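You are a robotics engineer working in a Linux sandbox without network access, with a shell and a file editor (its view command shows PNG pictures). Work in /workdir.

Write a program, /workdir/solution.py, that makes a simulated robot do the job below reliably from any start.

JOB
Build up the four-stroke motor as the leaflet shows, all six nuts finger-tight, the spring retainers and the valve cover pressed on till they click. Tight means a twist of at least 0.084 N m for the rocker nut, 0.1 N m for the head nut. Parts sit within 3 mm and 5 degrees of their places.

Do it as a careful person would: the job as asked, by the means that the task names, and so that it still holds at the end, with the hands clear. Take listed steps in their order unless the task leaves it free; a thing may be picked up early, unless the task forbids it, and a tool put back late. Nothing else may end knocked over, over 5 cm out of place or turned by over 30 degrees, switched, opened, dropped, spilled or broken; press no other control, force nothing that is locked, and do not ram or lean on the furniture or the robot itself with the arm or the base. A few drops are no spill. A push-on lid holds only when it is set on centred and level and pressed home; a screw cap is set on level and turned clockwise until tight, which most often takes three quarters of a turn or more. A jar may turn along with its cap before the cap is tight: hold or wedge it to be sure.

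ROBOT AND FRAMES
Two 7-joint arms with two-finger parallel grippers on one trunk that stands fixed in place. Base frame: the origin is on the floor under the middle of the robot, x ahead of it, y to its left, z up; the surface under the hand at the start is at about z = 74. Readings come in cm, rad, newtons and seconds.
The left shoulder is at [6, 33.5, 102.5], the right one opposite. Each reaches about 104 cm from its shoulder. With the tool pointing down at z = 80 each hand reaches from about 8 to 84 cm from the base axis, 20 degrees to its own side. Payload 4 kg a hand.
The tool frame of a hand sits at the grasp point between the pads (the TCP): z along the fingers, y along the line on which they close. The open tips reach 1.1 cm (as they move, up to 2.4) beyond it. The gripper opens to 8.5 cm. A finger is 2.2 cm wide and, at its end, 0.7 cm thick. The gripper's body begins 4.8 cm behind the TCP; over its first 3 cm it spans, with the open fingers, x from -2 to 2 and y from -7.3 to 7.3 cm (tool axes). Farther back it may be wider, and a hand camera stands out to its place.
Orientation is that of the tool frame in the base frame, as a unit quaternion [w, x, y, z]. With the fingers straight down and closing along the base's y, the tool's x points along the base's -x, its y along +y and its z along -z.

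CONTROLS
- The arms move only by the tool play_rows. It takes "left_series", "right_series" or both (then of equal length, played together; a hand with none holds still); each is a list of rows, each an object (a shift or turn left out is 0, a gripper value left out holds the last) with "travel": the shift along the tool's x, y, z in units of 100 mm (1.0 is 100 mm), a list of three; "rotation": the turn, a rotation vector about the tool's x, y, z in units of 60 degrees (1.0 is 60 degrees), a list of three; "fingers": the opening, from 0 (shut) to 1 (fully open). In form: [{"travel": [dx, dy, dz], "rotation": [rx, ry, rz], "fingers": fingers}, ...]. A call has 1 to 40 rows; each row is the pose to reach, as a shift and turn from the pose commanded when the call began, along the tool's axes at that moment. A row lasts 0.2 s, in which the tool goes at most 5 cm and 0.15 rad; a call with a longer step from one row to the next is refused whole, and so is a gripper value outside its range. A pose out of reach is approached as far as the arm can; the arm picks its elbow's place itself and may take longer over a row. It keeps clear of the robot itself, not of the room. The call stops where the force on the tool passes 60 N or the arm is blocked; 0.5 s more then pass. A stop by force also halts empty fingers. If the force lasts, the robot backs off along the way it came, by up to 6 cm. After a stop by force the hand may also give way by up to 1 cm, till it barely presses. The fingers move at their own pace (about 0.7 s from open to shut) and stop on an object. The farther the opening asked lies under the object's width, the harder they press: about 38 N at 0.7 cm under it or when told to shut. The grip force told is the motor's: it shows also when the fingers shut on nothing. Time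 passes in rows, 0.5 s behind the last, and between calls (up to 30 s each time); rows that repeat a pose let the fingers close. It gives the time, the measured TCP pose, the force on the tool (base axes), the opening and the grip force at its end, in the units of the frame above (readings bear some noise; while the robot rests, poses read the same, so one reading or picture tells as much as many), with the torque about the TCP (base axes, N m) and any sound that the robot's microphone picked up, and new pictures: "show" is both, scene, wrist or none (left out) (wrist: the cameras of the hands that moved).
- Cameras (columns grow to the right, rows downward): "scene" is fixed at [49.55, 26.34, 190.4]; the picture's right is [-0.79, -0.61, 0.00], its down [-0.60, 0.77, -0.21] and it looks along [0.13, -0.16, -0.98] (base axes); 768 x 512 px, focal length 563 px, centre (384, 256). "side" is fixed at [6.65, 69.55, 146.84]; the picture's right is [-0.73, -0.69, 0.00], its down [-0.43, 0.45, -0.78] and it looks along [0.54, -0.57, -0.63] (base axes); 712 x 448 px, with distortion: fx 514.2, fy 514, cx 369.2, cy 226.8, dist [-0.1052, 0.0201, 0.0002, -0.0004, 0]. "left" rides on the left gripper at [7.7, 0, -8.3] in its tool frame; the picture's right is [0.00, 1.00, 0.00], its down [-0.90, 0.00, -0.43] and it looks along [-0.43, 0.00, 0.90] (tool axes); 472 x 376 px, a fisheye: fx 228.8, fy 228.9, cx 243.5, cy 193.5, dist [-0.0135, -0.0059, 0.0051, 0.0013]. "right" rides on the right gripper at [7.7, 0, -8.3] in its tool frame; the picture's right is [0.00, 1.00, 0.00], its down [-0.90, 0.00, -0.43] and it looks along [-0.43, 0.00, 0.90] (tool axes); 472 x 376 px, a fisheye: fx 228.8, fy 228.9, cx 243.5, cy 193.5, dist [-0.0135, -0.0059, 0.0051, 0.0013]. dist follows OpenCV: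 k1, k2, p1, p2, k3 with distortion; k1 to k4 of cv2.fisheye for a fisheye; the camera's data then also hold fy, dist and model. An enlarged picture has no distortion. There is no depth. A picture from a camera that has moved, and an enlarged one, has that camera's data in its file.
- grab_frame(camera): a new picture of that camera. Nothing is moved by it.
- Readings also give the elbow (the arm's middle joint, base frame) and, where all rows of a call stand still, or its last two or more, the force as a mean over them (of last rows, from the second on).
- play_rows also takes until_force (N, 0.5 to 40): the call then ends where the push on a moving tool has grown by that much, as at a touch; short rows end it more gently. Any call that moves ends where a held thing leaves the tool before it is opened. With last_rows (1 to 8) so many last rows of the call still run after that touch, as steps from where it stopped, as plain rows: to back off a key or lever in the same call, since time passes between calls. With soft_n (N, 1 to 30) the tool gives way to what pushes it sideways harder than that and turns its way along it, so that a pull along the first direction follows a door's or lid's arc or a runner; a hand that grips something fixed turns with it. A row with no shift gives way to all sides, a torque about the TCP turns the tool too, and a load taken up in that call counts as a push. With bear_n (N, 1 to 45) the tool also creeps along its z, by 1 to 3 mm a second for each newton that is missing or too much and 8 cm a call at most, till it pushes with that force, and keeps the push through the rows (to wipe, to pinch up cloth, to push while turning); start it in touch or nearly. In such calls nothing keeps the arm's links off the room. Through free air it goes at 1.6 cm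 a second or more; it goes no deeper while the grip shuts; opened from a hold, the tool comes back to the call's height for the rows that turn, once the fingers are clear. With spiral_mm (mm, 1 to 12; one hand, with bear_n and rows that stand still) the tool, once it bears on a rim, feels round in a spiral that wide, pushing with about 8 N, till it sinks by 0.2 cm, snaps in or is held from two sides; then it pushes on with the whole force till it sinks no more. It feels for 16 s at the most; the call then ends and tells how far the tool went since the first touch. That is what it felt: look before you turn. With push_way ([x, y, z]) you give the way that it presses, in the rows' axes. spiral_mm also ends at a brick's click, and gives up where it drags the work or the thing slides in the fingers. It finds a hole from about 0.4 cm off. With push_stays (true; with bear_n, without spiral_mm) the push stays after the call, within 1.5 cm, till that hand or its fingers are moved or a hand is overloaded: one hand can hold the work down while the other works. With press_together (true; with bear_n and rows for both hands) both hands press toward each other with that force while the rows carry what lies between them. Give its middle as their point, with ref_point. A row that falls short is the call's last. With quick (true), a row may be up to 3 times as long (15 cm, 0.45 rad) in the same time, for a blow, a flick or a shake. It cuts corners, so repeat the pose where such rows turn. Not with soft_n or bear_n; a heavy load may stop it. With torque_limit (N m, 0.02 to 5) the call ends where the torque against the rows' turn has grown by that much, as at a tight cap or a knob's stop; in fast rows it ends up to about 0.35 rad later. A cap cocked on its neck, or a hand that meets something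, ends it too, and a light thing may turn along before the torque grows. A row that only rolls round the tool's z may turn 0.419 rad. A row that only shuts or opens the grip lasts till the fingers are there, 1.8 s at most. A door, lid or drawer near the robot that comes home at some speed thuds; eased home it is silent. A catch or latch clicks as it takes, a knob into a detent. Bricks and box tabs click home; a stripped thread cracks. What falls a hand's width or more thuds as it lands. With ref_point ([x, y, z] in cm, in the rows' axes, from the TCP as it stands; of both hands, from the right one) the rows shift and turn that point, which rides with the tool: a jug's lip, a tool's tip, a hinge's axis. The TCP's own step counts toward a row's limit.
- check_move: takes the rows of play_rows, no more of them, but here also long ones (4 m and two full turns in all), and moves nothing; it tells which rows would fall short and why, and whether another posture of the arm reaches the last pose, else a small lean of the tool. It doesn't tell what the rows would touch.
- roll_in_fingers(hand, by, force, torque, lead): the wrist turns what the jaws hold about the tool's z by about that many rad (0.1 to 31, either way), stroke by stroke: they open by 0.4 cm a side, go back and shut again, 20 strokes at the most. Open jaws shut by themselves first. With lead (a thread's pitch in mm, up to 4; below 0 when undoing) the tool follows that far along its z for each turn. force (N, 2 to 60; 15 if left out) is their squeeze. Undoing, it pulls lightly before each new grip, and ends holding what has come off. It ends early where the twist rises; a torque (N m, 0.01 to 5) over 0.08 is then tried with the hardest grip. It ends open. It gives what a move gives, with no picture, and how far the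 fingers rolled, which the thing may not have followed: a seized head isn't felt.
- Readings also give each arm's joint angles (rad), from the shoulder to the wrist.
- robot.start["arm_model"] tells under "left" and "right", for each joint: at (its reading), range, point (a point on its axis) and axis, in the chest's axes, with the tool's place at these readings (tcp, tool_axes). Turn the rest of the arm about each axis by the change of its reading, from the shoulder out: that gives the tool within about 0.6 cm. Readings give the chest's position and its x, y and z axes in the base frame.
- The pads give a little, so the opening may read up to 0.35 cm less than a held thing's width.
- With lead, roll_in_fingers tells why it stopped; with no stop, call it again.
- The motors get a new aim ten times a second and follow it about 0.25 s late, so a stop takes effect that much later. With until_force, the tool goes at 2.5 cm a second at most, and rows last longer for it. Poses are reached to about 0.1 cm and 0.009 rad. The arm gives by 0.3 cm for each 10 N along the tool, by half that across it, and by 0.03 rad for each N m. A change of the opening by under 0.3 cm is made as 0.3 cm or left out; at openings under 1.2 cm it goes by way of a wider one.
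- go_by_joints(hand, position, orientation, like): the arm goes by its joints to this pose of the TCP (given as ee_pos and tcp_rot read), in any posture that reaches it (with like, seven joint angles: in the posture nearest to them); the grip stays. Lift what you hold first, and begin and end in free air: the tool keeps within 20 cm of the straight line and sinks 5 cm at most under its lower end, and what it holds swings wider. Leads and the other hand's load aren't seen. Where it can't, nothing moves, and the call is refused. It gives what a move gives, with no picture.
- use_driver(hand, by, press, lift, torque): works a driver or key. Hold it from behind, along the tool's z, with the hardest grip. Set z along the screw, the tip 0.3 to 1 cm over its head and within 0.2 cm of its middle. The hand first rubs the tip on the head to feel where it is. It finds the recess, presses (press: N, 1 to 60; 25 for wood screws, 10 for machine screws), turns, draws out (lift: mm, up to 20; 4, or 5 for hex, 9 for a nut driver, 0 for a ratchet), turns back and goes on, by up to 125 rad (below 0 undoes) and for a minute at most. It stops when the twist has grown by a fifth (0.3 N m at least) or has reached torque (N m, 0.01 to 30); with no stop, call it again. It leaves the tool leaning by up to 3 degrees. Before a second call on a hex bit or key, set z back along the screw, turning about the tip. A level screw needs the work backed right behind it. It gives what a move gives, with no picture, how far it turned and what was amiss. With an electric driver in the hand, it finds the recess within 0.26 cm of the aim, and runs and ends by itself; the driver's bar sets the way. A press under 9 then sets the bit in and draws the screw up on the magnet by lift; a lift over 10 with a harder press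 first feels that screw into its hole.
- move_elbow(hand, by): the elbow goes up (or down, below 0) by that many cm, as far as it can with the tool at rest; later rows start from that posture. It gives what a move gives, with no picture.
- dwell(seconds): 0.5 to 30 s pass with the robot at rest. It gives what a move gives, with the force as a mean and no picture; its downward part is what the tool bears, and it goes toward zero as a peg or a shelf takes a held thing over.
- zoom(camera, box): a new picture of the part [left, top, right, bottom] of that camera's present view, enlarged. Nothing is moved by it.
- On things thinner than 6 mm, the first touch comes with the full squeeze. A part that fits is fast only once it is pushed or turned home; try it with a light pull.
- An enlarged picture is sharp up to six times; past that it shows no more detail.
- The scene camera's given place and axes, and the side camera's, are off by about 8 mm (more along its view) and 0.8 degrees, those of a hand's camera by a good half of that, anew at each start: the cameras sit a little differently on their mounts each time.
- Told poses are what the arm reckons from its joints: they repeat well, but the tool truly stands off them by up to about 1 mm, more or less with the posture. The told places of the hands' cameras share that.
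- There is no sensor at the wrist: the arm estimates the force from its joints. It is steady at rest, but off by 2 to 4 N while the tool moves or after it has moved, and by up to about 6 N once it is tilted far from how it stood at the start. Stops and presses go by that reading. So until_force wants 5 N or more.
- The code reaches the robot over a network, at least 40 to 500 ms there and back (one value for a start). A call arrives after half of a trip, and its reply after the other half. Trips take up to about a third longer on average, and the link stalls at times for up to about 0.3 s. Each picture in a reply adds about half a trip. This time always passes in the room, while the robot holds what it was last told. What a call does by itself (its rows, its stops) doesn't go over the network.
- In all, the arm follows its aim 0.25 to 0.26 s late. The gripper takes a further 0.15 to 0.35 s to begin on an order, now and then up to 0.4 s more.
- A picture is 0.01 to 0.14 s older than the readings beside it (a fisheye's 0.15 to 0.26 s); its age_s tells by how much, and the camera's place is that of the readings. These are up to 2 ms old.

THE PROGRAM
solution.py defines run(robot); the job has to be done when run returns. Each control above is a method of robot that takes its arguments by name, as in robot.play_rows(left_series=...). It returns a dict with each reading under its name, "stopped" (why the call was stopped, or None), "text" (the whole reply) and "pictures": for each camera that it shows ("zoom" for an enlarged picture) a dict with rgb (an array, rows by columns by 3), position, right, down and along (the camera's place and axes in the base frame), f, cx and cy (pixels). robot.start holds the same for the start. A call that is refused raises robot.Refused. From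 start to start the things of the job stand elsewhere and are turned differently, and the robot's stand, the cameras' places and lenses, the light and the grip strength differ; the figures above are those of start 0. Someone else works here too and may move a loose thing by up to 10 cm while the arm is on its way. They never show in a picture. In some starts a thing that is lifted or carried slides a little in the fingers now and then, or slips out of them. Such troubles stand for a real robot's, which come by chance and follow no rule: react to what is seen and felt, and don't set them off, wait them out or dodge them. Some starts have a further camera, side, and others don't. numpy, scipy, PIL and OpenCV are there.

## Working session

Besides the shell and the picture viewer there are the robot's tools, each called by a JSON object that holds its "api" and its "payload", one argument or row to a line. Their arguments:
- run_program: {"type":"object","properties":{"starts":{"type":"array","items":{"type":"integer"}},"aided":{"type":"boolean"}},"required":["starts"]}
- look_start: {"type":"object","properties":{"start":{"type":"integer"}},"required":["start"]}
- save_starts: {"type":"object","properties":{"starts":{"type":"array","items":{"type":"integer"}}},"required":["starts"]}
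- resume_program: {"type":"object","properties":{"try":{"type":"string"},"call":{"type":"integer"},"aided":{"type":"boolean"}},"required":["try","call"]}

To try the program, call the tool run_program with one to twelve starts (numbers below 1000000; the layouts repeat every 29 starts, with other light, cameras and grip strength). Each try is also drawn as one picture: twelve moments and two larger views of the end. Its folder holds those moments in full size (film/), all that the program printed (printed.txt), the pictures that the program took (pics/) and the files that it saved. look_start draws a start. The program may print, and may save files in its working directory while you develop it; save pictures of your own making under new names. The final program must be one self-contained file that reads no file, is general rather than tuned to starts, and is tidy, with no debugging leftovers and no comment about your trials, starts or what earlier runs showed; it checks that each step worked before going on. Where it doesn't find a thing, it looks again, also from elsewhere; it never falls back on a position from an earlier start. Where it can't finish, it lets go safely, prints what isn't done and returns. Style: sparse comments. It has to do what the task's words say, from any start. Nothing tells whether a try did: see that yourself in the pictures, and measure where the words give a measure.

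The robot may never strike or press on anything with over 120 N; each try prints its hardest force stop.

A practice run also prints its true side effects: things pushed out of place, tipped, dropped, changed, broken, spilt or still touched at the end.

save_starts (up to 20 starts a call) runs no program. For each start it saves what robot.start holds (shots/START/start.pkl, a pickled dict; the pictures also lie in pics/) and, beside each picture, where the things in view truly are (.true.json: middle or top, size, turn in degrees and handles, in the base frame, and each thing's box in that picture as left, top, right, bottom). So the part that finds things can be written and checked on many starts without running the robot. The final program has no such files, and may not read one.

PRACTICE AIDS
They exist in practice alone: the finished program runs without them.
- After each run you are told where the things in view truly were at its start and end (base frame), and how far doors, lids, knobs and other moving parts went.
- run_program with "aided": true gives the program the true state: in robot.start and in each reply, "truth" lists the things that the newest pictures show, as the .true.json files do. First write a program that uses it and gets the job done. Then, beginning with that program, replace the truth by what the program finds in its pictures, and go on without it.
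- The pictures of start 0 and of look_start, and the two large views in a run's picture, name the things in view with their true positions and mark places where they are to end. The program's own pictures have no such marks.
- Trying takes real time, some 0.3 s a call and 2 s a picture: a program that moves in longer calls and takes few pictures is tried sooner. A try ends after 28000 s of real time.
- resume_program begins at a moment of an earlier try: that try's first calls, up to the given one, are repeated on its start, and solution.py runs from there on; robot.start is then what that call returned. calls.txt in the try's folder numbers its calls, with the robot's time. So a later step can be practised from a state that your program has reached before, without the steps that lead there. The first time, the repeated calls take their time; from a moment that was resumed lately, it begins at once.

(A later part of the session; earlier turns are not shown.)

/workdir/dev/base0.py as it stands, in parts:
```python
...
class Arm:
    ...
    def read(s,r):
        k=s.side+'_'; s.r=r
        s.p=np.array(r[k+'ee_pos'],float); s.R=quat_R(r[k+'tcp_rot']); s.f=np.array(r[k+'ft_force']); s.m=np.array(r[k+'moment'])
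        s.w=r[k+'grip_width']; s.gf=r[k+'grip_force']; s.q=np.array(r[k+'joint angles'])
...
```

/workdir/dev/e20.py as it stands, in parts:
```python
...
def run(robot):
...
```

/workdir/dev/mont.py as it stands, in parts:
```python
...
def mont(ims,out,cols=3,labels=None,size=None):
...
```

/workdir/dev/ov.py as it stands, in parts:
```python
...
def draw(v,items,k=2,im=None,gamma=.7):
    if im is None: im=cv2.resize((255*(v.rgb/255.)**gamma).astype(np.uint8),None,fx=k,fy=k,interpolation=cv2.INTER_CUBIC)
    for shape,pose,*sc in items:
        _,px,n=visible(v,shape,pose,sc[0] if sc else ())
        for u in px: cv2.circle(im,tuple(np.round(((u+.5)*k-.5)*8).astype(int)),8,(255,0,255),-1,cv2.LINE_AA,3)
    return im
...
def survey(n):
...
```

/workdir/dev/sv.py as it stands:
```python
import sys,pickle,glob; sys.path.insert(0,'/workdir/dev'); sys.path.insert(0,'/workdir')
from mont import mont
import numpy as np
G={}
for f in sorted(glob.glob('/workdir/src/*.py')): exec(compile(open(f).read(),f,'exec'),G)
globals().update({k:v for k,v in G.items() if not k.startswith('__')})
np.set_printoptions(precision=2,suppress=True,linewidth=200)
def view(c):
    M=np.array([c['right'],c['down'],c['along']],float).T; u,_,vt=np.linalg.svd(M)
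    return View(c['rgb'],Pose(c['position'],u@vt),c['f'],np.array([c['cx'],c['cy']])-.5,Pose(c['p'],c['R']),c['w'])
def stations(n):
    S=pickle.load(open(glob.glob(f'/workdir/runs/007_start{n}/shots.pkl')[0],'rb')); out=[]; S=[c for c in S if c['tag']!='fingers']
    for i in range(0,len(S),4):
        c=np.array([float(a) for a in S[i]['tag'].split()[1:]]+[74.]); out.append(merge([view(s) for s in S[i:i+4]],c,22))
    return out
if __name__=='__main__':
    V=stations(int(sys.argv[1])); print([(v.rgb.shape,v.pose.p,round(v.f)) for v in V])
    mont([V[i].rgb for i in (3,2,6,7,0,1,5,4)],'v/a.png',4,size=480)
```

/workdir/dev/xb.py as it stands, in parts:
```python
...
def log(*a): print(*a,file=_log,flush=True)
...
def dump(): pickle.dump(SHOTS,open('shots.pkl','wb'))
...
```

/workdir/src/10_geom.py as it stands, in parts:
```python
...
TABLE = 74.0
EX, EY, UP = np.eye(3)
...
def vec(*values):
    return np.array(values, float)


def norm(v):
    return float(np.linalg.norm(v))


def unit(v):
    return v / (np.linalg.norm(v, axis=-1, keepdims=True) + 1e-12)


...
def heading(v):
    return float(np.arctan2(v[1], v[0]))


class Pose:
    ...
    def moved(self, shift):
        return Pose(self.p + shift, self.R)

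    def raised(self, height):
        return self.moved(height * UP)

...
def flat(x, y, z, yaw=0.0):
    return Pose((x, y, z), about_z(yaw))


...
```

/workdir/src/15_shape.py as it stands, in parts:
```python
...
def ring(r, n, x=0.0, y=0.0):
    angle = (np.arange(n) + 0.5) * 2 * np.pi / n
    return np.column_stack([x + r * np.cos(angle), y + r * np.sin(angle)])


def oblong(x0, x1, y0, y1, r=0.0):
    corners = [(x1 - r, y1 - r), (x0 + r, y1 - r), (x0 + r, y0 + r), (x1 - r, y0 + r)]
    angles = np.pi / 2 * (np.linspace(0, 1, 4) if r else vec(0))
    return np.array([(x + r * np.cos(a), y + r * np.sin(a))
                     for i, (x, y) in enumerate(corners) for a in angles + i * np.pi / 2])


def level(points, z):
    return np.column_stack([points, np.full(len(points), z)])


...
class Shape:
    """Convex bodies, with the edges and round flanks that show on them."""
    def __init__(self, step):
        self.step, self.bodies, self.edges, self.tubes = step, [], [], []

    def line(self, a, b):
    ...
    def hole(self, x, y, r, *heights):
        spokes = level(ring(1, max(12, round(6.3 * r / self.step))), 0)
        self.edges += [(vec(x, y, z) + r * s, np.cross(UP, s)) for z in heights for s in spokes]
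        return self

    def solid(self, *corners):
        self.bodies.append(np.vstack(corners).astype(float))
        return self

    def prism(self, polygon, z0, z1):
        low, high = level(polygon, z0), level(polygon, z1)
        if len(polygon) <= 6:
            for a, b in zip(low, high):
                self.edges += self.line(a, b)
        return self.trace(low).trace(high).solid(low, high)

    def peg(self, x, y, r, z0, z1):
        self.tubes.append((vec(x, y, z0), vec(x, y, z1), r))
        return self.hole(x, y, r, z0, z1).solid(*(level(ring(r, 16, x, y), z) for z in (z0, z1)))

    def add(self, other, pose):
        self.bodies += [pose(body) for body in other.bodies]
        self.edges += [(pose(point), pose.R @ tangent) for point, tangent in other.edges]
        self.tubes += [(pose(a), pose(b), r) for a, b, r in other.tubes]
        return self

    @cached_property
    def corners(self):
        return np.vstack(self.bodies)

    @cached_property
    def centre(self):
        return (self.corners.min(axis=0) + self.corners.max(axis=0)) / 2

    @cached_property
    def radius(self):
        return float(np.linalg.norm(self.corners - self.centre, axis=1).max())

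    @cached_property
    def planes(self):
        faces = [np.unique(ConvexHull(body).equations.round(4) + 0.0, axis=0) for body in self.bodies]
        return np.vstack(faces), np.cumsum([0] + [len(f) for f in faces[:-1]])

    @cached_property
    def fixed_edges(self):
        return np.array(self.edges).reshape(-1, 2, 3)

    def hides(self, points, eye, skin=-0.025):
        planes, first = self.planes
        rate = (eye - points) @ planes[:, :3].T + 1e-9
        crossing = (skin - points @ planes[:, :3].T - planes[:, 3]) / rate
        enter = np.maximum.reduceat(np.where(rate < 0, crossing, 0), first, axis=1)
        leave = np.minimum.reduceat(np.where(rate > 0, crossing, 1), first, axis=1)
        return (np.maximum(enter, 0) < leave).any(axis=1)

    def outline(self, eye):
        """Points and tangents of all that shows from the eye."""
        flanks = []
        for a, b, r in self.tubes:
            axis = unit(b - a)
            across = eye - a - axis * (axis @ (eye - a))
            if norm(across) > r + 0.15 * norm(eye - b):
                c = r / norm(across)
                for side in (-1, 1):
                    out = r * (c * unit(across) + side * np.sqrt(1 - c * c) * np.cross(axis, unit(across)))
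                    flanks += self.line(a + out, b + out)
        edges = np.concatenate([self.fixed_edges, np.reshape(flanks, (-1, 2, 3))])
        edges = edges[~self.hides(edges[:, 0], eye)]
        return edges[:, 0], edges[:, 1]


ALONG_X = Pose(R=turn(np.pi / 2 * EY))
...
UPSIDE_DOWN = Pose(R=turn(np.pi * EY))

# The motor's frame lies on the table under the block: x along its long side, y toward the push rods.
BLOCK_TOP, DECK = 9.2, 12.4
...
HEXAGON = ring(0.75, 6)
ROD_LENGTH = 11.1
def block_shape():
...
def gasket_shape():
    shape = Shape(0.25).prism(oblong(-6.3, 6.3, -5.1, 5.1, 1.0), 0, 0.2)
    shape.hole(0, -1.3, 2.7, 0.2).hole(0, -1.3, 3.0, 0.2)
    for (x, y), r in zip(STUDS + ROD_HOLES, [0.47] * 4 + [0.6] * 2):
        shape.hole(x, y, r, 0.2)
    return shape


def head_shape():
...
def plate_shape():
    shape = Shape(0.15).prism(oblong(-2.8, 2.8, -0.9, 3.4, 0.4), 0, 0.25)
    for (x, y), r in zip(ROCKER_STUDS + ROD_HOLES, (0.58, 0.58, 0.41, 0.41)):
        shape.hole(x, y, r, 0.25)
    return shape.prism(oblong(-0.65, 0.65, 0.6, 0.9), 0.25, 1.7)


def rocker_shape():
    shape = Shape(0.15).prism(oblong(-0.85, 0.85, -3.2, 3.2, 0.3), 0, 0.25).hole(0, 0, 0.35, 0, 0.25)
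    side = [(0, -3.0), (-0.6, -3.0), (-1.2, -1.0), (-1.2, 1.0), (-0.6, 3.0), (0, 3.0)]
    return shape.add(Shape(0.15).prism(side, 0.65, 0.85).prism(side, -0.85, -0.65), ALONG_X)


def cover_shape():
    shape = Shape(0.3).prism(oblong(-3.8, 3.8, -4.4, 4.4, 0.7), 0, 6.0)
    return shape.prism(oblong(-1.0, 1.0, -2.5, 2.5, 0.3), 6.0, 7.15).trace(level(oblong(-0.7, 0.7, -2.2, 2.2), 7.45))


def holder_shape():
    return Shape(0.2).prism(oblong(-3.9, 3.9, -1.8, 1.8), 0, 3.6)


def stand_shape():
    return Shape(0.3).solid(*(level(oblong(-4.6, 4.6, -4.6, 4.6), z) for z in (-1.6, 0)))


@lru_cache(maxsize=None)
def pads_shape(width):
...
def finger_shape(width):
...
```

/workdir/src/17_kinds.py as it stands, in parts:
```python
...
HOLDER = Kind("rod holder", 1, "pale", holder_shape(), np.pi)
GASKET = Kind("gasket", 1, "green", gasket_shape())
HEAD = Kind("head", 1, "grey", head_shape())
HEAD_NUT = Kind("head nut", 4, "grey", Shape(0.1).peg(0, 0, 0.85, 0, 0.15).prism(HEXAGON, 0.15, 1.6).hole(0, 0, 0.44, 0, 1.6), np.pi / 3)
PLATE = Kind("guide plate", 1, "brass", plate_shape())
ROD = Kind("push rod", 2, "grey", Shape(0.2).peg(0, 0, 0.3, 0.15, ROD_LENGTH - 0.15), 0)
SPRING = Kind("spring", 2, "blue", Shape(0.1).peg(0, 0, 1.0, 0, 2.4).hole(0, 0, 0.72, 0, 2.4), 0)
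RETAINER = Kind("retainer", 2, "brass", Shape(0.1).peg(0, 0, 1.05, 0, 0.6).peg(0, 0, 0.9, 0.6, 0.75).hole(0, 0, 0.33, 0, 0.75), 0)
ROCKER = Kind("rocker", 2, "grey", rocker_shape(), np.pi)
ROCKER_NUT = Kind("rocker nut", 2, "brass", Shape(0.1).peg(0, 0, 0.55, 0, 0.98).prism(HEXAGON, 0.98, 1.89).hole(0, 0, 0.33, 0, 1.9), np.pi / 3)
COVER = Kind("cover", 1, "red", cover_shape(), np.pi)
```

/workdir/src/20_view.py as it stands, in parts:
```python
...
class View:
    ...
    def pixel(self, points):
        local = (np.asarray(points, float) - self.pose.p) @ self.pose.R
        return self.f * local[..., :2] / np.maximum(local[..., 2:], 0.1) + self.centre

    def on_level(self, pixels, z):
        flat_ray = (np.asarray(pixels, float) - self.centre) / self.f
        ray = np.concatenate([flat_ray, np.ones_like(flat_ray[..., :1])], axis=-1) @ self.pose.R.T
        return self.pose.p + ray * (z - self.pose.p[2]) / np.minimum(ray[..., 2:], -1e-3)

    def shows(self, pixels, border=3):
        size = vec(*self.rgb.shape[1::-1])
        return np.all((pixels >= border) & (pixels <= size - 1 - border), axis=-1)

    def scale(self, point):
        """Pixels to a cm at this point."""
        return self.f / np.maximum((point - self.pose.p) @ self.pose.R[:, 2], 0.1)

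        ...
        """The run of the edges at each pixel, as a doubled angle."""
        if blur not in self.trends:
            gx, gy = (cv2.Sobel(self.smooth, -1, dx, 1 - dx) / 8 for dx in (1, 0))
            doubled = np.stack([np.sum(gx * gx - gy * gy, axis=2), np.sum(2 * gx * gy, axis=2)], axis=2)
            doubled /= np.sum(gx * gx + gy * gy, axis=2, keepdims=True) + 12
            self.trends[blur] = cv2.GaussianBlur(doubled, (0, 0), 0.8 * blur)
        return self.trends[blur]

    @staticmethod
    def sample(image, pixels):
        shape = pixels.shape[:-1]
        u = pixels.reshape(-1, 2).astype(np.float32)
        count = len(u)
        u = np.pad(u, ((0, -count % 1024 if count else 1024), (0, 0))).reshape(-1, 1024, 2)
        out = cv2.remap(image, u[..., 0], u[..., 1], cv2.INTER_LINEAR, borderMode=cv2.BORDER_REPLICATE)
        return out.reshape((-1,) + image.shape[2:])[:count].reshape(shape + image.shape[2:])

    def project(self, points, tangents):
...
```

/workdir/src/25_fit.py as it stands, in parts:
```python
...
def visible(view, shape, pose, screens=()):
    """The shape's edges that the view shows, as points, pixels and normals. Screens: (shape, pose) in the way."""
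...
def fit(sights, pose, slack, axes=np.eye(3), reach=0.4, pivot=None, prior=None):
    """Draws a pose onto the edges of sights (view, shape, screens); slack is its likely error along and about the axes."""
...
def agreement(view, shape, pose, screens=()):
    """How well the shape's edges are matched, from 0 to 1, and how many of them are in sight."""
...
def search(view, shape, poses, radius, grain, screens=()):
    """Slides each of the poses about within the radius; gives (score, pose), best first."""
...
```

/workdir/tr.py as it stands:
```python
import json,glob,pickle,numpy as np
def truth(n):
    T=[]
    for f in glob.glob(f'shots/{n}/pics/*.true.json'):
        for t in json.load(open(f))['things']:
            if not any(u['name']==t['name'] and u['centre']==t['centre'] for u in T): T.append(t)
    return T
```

View /workdir/v/a.png

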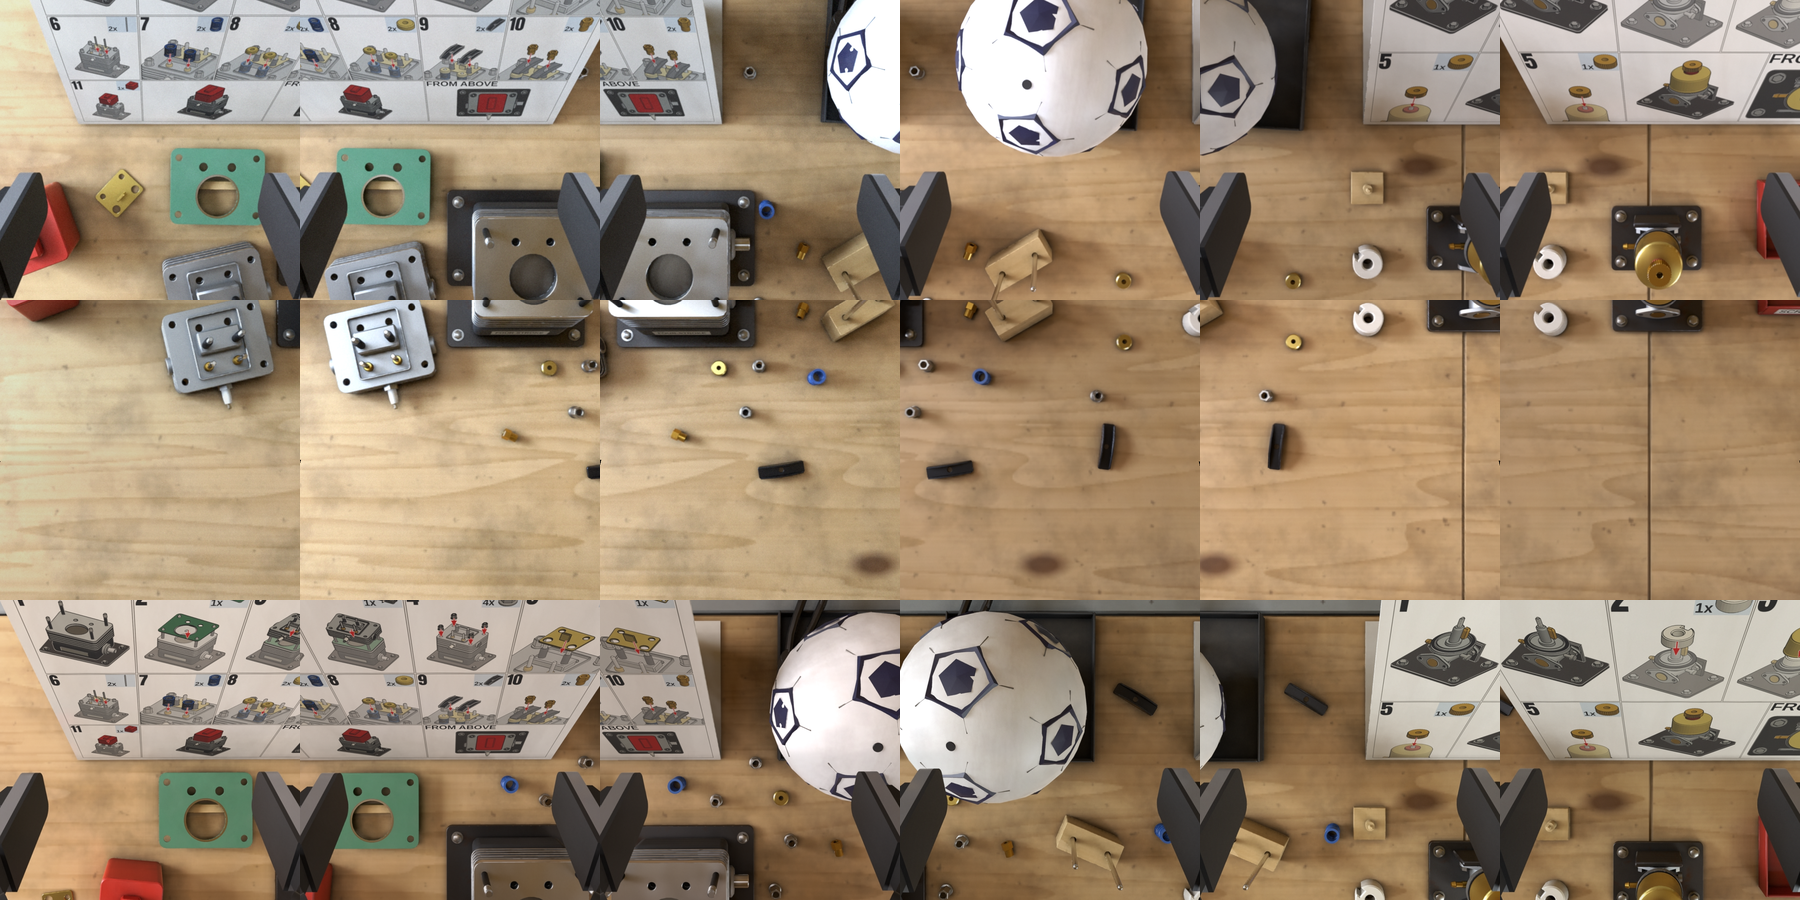

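```bash
cd /workdir; python - <<'E'
s=open('src/20_view.py').read()
s=s.replace('''    @staticmethod
    def sample''','''    @cached_property
    def tint(self):
        """Red over green and green over blue, as logarithms, taken from those of the table's wood."""
        light = np.log(cv2.GaussianBlur(self.rgb.astype(np.float32), (0, 0), 1.2) + 6)
        tint = light[..., :2] - light[..., 1:]
        some = tint[::4, ::4].reshape(-1, 2)
        counts, reds, yellows = np.histogram2d(*some.T, bins=40, range=((0.1, 0.5), (0.15, 0.7)))
        i, j = np.unravel_index(ndimage.gaussian_filter(counts, 1.5).argmax(), counts.shape)
        wood = some[(np.abs(some - (reds[i], yellows[j])) < (0.06, 0.1)).all(axis=1)]
        return tint - (np.median(wood, axis=0) if len(wood) else np.float32((0.25, 0.35)))

    def cover(self, things, margin=0.0):
        """The pixels that these (shape, pose) take up."""
        mask = np.zeros(self.rgb.shape[:2], np.uint8)
        for shape, pose in things:
            thickness = int(2 * margin * min(self.scale(pose(shape.centre)), 200))
            for body in shape.bodies:
                hull = cv2.convexHull(np.clip(self.pixel(pose(body)), -9000, 9000).round().astype(np.int32))
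                cv2.fillConvexPoly(mask, hull, 1)
                if thickness:
                    cv2.polylines(mask, [hull], True, 1, thickness)
        return mask > 0

    @property
    def hand(self):
        return finger_shape(round(self.width, 1)), self.tool

    @staticmethod
    def sample''')
open('src/20_view.py','w').write(s)
E
cat > dev/t6.py <<'E'
from ov import *
from tr import truth
import collections
K={'head gasket':(GASKET,(0,0,1.6)),'cylinder head':(HEAD,(0,1.7,0)),'guide plate':(PLATE,(0,-1.25,0)),'blue valve spring':(SPRING,(0,0,0)),'rocker arm':(ROCKER,(0,0,0)),'head nut':(HEAD_NUT,(0,0,0)),'spring retainer':(RETAINER,(0,0,0)),'rocker nut':(RETAINER,(0,0,0))}
st=collections.defaultdict(list)
for n in range(12,24):
    V=survey(n); T=truth(n)
    for v in V:
        fm=v.cover([v.hand],.1)
        rods=[t['centre'] for t in T if t['name']=='push rod']; c=np.mean(rods,0)
        items=[(t['name'],K[t['name']][0].shape,flat(*t['centre'][:2],74,np.radians(t['yaw']))@Pose(K[t['name']][1])) for t in T if t['name'] in K]+[('holder',HOLDER.shape,flat(c[0],c[1],74,heading(np.subtract(*rods))))]
        for name,sh,P in items:
            if not v.shows(v.pixel(P.p),30) or norm((P.p-v.pose.p)[:2])>16: continue
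            m=v.cover([(sh,P)])
            if (m&fm).any(): continue
            m=cv2.erode(m.astype(np.uint8),np.ones((9,9)))>0; t=v.tint[m]; a,b=t.T
            st[name].append([np.median(a),np.median(a+b),np.median(b-a)])
    for v in V[:3]+V[6:9]: 
        t=v.tint[400:650:5,200:500:5].reshape(-1,2); st['table1%'].append([np.percentile(x,2) for x in (t[:,0],t.sum(1),t[:,1]-t[:,0])]); st['table99%'].append([np.percentile(x,98) for x in (t[:,0],t.sum(1),t[:,1]-t[:,0])])
for k,x in st.items(): print(k,len(x),'a/a+b/b-a',*np.percentile(x,[3,15,50,85,97],axis=0).T)
E
python dev/t6.py
```

```text
guide plate 14 a/a+b/b-a [-0.2  -0.19 -0.07 -0.03  0.  ] [-0.4  -0.1   0.16  0.28  0.36] [-0.01  0.19  0.33  0.36  0.37]
cylinder head 20 a/a+b/b-a [-0.19 -0.18 -0.17 -0.14 -0.12] [-0.52 -0.49 -0.44 -0.4  -0.34] [-0.14 -0.13 -0.12 -0.09 -0.08]
blue valve spring 34 a/a+b/b-a [-0.56 -0.49 -0.42 -0.29 -0.16] [-1.41 -1.28 -1.14 -0.93 -0.69] [-0.32 -0.3  -0.28 -0.26 -0.23]
rocker arm 38 a/a+b/b-a [-0.22 -0.2  -0.14 -0.07 -0.05] [-0.62 -0.55 -0.44 -0.26 -0.21] [-0.2  -0.18 -0.16 -0.12 -0.1 ]
head nut 68 a/a+b/b-a [-0.16 -0.11 -0.07 -0.04 -0.  ] [-0.43 -0.35 -0.24 -0.15 -0.05] [-0.14 -0.12 -0.1  -0.08 -0.05]
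head gasket 8 a/a+b/b-a [-0.56 -0.56 -0.56 -0.55 -0.54] [-0.64 -0.64 -0.63 -0.63 -0.61] [0.43 0.46 0.48 0.49 0.49]
spring retainer 32 a/a+b/b-a [-0.2  -0.12  0.01  0.07  0.11] [-0.29  0.07  0.38  0.56  0.7 ] [0.09 0.29 0.34 0.41 0.48]
holder 12 a/a+b/b-a [-0.15 -0.06 -0.03 -0.01  0.  ] [-0.4  -0.08 -0.01  0.02  0.04] [-0.09  0.03  0.04  0.04  0.05]
rocker nut 18 a/a+b/b-a [-0.11  0.08  0.12  0.16  0.2 ] [-0.1   0.52  0.68  0.85  0.9 ] [0.09 0.42 0.47 0.51 0.55]
table1% 72 a/a+b/b-a [-0.18 -0.08 -0.02 -0.01 -0.01] [-0.49 -0.18 -0.05 -0.03 -0.02] [-0.14 -0.11 -0.02 -0.01 -0.01]
table99% 72 a/a+b/b-a [0.01 0.02 0.03 0.07 0.1 ] [0.04 0.05 0.08 0.12 0.17] [0.02 0.02 0.03 0.04 0.06]
```

```bash
cd /workdir; python - <<'E'
def rep(f,a,b):
    s=open(f).read(); assert a in s,a
    open(f,'w').write(s.replace(a,b))
rep('src/20_view.py','''        return tint - (np.median(wood, axis=0) if len(wood) else np.float32((0.25, 0.35)))
''','''        return tint - (np.median(wood, axis=0) if len(wood) else np.float32((0.25, 0.35)))

    @cached_property
    def colours(self):
        red, warm, yellow = self.tint[..., 0], self.tint.sum(axis=2), self.tint[..., 1] - self.tint[..., 0]
        wood = ((np.abs(yellow) < 0.06) | (warm > 0.2) & (np.abs(yellow) < 0.14)) & (warm > -0.2)
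        sigma = 0.25 * self.scale(self.on_level(vec(*self.rgb.shape[1::-1]) / 2, TABLE))
        local = cv2.GaussianBlur(np.clip(yellow, -0.06, 0.06), (0, 0), min(sigma, 12))
        pale = (local > 0.024) & (yellow < 0.14) & (np.abs(warm) < 0.25)
        return {"grey": (yellow < -0.06) & (red < 0.15) & (warm > -0.8), "blue": (yellow < -0.18) & (warm < -0.65),
                "brass": (yellow > 0.15) & (red > -0.35), "green": (yellow > 0.25) & (red < -0.35), "red": red > 0.45,
                "pale": pale, "wood": wood}
''')
rep('src/15_shape.py','''        self.step, self.bodies, self.edges, self.tubes = step, [], [], []
''','''        self.step, self.bodies, self.edges, self.tubes, self.balls = step, [], [], [], []
''')
rep('src/15_shape.py','''        edges = np.concatenate([self.fixed_edges''','''        for centre, r in self.balls:
            sight = unit(eye - centre)
            spokes = level(ring(1, 32), 0) @ Rotation.align_vectors([sight], [UP])[0].as_matrix().T
            flanks += [(centre + r * spoke, np.cross(sight, spoke)) for spoke in spokes]
        edges = np.concatenate([self.fixed_edges''')
rep('src/15_shape.py','''def rocker_shape():''','''def rod_shape():
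    shape, ends = Shape(0.2), (0.3 * UP, (ROD_LENGTH - 0.3) * UP)
    shape.tubes, shape.balls = [(*ends, 0.3)], [(end, 0.3) for end in ends]
    return shape.solid(*(level(ring(0.3, 12), z) for z in (0.3, ROD_LENGTH - 0.3)), [0 * UP, ROD_LENGTH * UP])


def rocker_shape():''')
rep('src/15_shape.py','''def stand_shape():
    return Shape(0.3).solid(*(level(oblong(-4.6, 4.6, -4.6, 4.6), z) for z in (-1.6, 0)))


''','')
E
cat > src/17_kinds.py <<'E'
# ---------------------------------------------------------------- the parts

UPRIGHT = Pose()
ON_ITS_SIDE = ALONG_X


@dataclass(eq=False)
class Kind:
    name: str
    count: int
    colour: str
    size: float
    shape: Shape
    period: float = 2 * np.pi
    laid_out: Pose = UPRIGHT
    fallen: tuple = ()

    def resting(self, attitude):
        """The pose over the table's origin in which it rests in that attitude."""
        corners = attitude(self.shape.corners)
        middle = attitude(self.shape.centre)
        return attitude.moved(vec(-middle[0], -middle[1], attitude.p[2] - corners[:, 2].min()))

    def guesses(self, spot, attitudes, grain):
        poses = []
        for attitude in attitudes:
            period = self.period if abs(attitude.R[2, 2]) > 0.9 else 2 * np.pi
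            yaws = np.linspace(0, period, max(1, int(period * self.shape.radius / grain / 2.2)), endpoint=False)
            poses += [flat(spot[0], spot[1], TABLE, yaw) @ self.resting(attitude) for yaw in yaws]
        return poses


@dataclass(eq=False)
class Part:
    kind: Kind
    pose: Pose
    quality: float = 0.0
    mounted: bool = False

    @property
    def body(self):
        return self.kind.shape, self.pose

    @property
    def centre(self):
        return self.pose(self.kind.shape.centre)


BLOCK = Kind("block", 1, "grey", 8.5, block_shape())
HOLDER = Kind("rod holder", 1, "pale", 3.0, holder_shape(), np.pi)
GASKET = Kind("gasket", 1, "green", 6.0, gasket_shape(), laid_out=UPRIGHT.raised(1.6), fallen=(UPRIGHT,))
HEAD = Kind("head", 1, "grey", 6.5, head_shape())
HEAD_NUT = Kind("head nut", 4, "grey", 0.85, Shape(0.1).peg(0, 0, 0.85, 0, 0.15).prism(HEXAGON, 0.15, 1.6).hole(0, 0, 0.44, 0, 1.6),
                np.pi / 3, fallen=(ON_ITS_SIDE, UPSIDE_DOWN))
PLATE = Kind("guide plate", 1, "brass", 2.7, plate_shape())
ROD = Kind("push rod", 2, "grey", 1.4, rod_shape(), 0, fallen=(ON_ITS_SIDE,))
SPRING = Kind("spring", 2, "blue", 1.1, Shape(0.1).peg(0, 0, 1.0, 0, 2.4).hole(0, 0, 0.72, 0, 2.4), 0, fallen=(ON_ITS_SIDE,))
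RETAINER = Kind("retainer", 2, "brass", 1.05, Shape(0.1).peg(0, 0, 1.05, 0, 0.6).peg(0, 0, 0.9, 0.6, 0.75).hole(0, 0, 0.33, 0, 0.75),
                0, fallen=(UPSIDE_DOWN,))
ROCKER = Kind("rocker", 2, "grey", 1.9, rocker_shape(), np.pi, fallen=(ON_ITS_SIDE, UPSIDE_DOWN))
ROCKER_NUT = Kind("rocker nut", 2, "brass", 0.9, Shape(0.1).peg(0, 0, 0.55, 0, 0.98).prism(HEXAGON, 0.98, 1.89).hole(0, 0, 0.33, 0, 1.89),
                  np.pi / 3, laid_out=ON_ITS_SIDE, fallen=(UPRIGHT, UPSIDE_DOWN))
COVER = Kind("cover", 1, "red", 4.8, cover_shape(), np.pi)
LARGE, SMALL = (BLOCK, HEAD, GASKET, COVER, PLATE, HOLDER), (ROCKER, SPRING, RETAINER, ROCKER_NUT, HEAD_NUT)


E
cat > src/27_detect.py <<'E'
ON_TABLE = vec(0.5, 0.5, 0.05, 0.002, 0.002, 0.2)


def spots(view, kind, taken):
    """Places on the table where a patch of the kind's colour and size lies amid wood, with their merit."""
    height = TABLE + kind.resting(kind.laid_out)(kind.shape.centre)[2]
    r = kind.size * view.f / (view.pose.p[2] - height)
    shrink = max(1, int(r / 4))

    def blurred(mask, sigma):
        return ndimage.gaussian_filter(cv2.blur(np.float32(mask), (shrink, shrink))[::shrink, ::shrink], sigma * r / shrink)

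    patch = blurred(view.colours[kind.colour] & ~taken, 0.6)
    merit = patch * blurred(view.colours["wood"] & ~taken, 1.6) / (blurred(~taken, 1.6) + 0.01)
    peaks = np.argwhere((patch == ndimage.maximum_filter(patch, int(2 * r / shrink) + 1)) & (merit > 0.08))
    return [(merit[v, u], view.on_level(vec(u, v) * shrink, height)) for v, u in peaks]


def judge(part, views, screens):
    """Refines the part's pose on all views that show it, and rates it by its edges and its colour."""
    shape = part.kind.shape
    sights = [(view, shape, screens + [view.hand]) for view in views]
    counts = [len(visible(view, shape, part.pose, hiding)[0]) for view, _, hiding in sights]
    sights = [sight for sight, count in zip(sights, counts) if count > max(8, 0.45 * max(counts))]
    if sights:
        part.pose = fit(sights, part.pose, ON_TABLE, reach=0.3)
        edges, shares = [], []
        for view, _, hiding in sights:
            own = fit([(view, shape, hiding)], part.pose, vec(0.2, 0.2, 0.02, 0, 0, 0.01), reach=0.25)
            edges.append(agreement(view, shape, own, hiding)[0])
            inside = view.cover([(shape, own)]) & ~view.cover(hiding)
            shares.append(view.colours[part.kind.colour][inside].sum() / (inside.sum() + 1))
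        part.quality = float(np.mean(edges) * np.interp(max(shares), (0, 0.5), (0.3, 1)))
    return part


def candidates(views, kind, known, fallen=False):
    """All that might be a part of this kind on the table, apart from what is known."""
    screens = [part.body for part in known]
    taken = [view.cover(screens + [view.hand], 0.12) for view in views]
    offers = [(merit, spot, view) for view, mask in zip(views, taken) for merit, spot in spots(view, kind, mask)]
    attitudes = (kind.laid_out,) + kind.fallen * fallen
    grain, tried, found = np.clip(0.03 * kind.shape.radius, 0.07, 0.2), [], []
    for _, spot, view in sorted(offers, key=lambda offer: -offer[0]):
        if len(tried) >= 3 * kind.count + 5:
            break
        if any(norm(spot - other) < 0.5 * kind.size for other in tried):
            continue
        tried.append(spot)
        near = [part.body for part in known if norm(part.centre - spot) < part.kind.shape.radius + kind.shape.radius + 6]
        for attitude in attitudes:
            best = search(view, kind.shape, kind.guesses(spot, [attitude], grain), 0.4 + 0.6 * kind.size, grain, near + [view.hand])
            if best and best[0][0] > 0.08:
                found.append(judge(Part(kind, best[0][1]), [v for v in views if v.shows(v.pixel(spot), -50)], near))
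    return found


def overlap(a, b):
    return norm((a.centre - b.centre)[:2]) < 0.7 * (a.kind.size + b.kind.size)


def detect(views, wanted, known, fallen=False):
    """The best candidates for the wanted kinds; a kind is listed as often as it is wanted."""
    wanted, found = list(wanted), []
    for group in [[kind] for kind in LARGE] + [SMALL + (ROD,) * fallen]:
        offers = [part for kind in group if kind in wanted for part in candidates(views, kind, known + found, fallen)]
        for part in sorted(offers, key=lambda part: -part.quality):
            if part.kind in wanted and part.quality > 0.2 and not any(overlap(part, other) for other in known + found):
                wanted.remove(part.kind)
                found.append(part)
    return found


E
cat > dev/t7.py <<'E'
from ov import *
from tr import truth
import time
N={'head gasket':GASKET,'cylinder head':HEAD,'guide plate':PLATE,'blue valve spring':SPRING,'rocker arm':ROCKER,'head nut':HEAD_NUT,'spring retainer':RETAINER,'rocker nut':ROCKER_NUT}
def one(n):
    V=survey(n); T=truth(n); t=time.time()
    F=detect(V,[k for k in LARGE+SMALL for _ in range(k.count+(k in SMALL))],[]); t=time.time()-t; out=[]; used=set(); emax=0
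    tt=[(N[x['name']],np.array(x['centre'])) for x in T if x['name'] in N]+[(HOLDER,np.mean([x['centre'] for x in T if x['name']=='push rod'],0))]
    qs={}
    for k,c in tt:
        m=[p for p in F if p.kind is k and norm((p.centre-c)[:2])<1]
        if not m: out.append(f'MISS {k.name} {c[:2]}')
        else: used.add(m[0]); emax=max(emax,norm((m[0].centre-c)[:2])); qs[k.name]=min(qs.get(k.name,1),m[0].quality)
    ex=[f'{p.kind.name[:9]}({p.centre[0]:.0f},{p.centre[1]:.0f}){p.quality:.2f}' for p in F if p not in used]
    pickle.dump([(p.kind.name,p.pose.p,p.pose.R,p.quality) for p in F],open(f'v/det{n}.pkl','wb'))
    return f'{n} {t:.0f}s e{emax:.2f} '+' '.join(f'{q:.2f}'[1:] for q in qs.values())+' | '+' '.join(out+ex)
if __name__=='__main__':
    from multiprocessing import Pool
    cv2.setNumThreads(1)
    with Pool(2) as p:
        for s in p.imap(one,eval(sys.argv[1])): print(s,flush=True)
E
OMP_NUM_THREADS=1 python dev/t7.py "range(12,24)" 2>&1 | tail -14 | cut -c1-260
```

```text
12 53s e0.33 .88 .72 .85 .87 .77 .58 .71 .55 .76 | block(62,7)0.73 cover(67,43)0.63 retainer(67,34)0.57 rocker nu(53,-26)0.53 rocker(98,-30)0.48 head nut(50,-19)0.37 spring(73,-9)0.28 rocker nu(91,3)0.22
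13 58s e0.21 .89 .71 .84 .87 .81 .55 .69 .57 | MISS rocker [ 68.8 -10.4] MISS rod holder [ 73.2 -23.5] block(62,7)0.70 cover(70,39)0.67 rod holde(69,-39)0.25 rocker nu(65,-17)0.55 rocker(99,60)0.52 retainer(71,18)0.51 rocker(99,50)0.48 head nut(59,-40)0.41 roc
14 62s e0.40 .88 .72 .88 .88 .81 .40 .83 .59 | MISS rod holder [ 76.   -30.85] block(67,7)0.78 cover(73,46)0.60 rocker nu(71,18)0.61 head nut(70,-50)0.50 rocker(48,61)0.38 rocker nu(76,-36)0.32 retainer(64,-60)0.26
15 57s e0.19 .91 .72 .78 .90 .79 .59 .71 .31 .67 | block(62,17)0.84 cover(74,61)0.83 rocker nu(71,22)0.54 rocker(98,-21)0.48 head nut(54,-16)0.36 spring(81,4)0.23 retainer(64,-46)0.22
16 48s e0.44 .87 .53 .79 .51 .77 .44 .74 .54 | MISS rod holder [ 77.6 -20.2] block(66,12)0.39 cover(76,45)0.70 rod holde(24,45)0.37 rocker nu(42,-19)0.56 rocker(66,-45)0.52 retainer(66,26)0.52 rocker nu(47,-12)0.47 head nut(67,-30)0.44
17 46s e0.27 .88 .68 .88 .88 .81 .42 .59 .50 .71 | block(62,17)0.82 cover(59,47)0.75 retainer(69,31)0.73 rocker nu(66,-4)0.56 head nut(51,-20)0.47 rocker(94,-31)0.35 spring(83,4)0.25
18 51s e0.37 .90 .77 .88 .79 .59 .68 .59 .71 | MISS head [48.6 22.3] block(62,2)0.79 head(50,25)0.54 cover(49,41)0.67 retainer(50,-19)0.53 rocker(98,-39)0.46 head nut(59,-45)0.42 rocker nu(31,62)0.24 rocker nu(56,62)0.20
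19 59s e0.23 .87 .76 .79 .89 .81 .60 .78 .48 | MISS rod holder [ 76.  -19.9] block(66,12)0.38 cover(75,56)0.74 rod holde(27,21)0.22 rocker nu(59,-28)0.56 head nut(57,6)0.40 rocker(77,-43)0.30 rocker nu(61,-50)0.27 retainer(64,-55)0.22
20 59s e0.27 .89 .76 .69 .90 .82 .64 .76 | MISS rocker nut [ 66.7 -23.4] MISS rod holder [ 71.7 -33. ] block(62,2)0.83 cover(63,36)0.64 rod holde(47,56)0.23 rocker nu(84,-40)0.51 rocker(98,58)0.50 retainer(66,-24)0.41 head nut(54,-2)0.38
21 68s e0.23 .87 .69 .73 .88 .81 .39 .73 .57 .60 | block(62,17)0.68 cover(65,-64)0.57 rocker nu(67,32)0.75 rocker nu(78,-23)0.52 rocker(99,10)0.43 head nut(46,-19)0.41 retainer(64,-46)0.20
22 65s e0.19 .86 .71 .77 .87 .78 .58 .74 .50 | MISS retainer [ 46.  -39.8] MISS rod holder [ 72.2  -27.35] block(62,-3)0.82 cover(55,25)0.73 rod holde(70,-52)0.33 retainer(71,15)0.80 retainer(70,15)0.72 rocker(99,53)0.63 rocker nu(69,8)0.57 head nut(55,-35)0.3
23 69s e0.26 .88 .73 .78 .87 .78 .39 .73 .41 .71 | block(66,17)0.39 cover(69,59)0.66 rocker nu(65,1)0.52 retainer(77,29)0.45 rocker(68,-39)0.39 head nut(43,6)0.39
```

```bash
cd /workdir; cat > dev/p.py <<'E'
from t7 import *
import cProfile,pstats
cv2.setNumThreads(1)
cProfile.run('one(19)','/tmp/p'); pstats.Stats('/tmp/p').sort_stats('tottime').print_stats(7)
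E
OMP_NUM_THREADS=1 python dev/p.py | tail -11 | cut -c1-160
cat > dev/t8.py <<'E'
from ov import *
KN={k.name:k for k in LARGE+SMALL}
def det(n): return [Part(KN[a],Pose(p,R),q) for a,p,R,q in pickle.load(open(f'v/det{n}.pkl','rb'))]
def crop(n,xy,half=8,k=0,mask=None,V=None):
    V=V or survey(n); c=np.array([*xy,74.]); v=sorted(V,key=lambda v:norm(v.pixel(c)/v.rgb.shape[0]-.5))[k]
    im=draw(v,[p.body for p in det(n)],k=1) if not mask else np.uint8(v.rgb*(.35+.65*v.colours[mask][...,None]))
    u=v.pixel(c).astype(int); h=int(half*v.scale(c)); return np.pad(im,((h,h),(h,h),(0,0)))[u[1]:u[1]+2*h,u[0]:u[0]+2*h]
if __name__=='__main__':
    o=[crop(*a) for a in eval(sys.argv[1])]; mont(o,'v/a.png',min(len(o),5),size=int(sys.argv[2]) if len(sys.argv)>2 else 340)
E
python dev/t8.py "[(19,(66,12),14),(18,(49,22),12),(19,(76,-20),9,0,'pale'),(14,(76,-31),9,0,'pale'),(21,(62,55),16),(22,(71,15),8),(22,(46,-40),4),(20,(66.7,-23.4),4),(13,(69,-10),6),(13,(98,50),10)]"
```

```text
   ncalls  tottime  percall  cumtime  percall filename:lineno(function)
    21158   19.728    0.001   28.618    0.001 /workdir/src/15_shape.py:86(hides)
    42316    8.323    0.000    8.323    0.000 {method 'reduceat' of 'numpy.ufunc' objects}
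       89    5.161    0.058   57.534    0.646 /workdir/src/25_fit.py:50(search)
   744073    3.421    0.000    3.421    0.000 {method 'reduce' of 'numpy.ufunc' objects}
   664114    2.178    0.000    7.055    0.000 /workdir/src/10_geom.py:34(unit)
```

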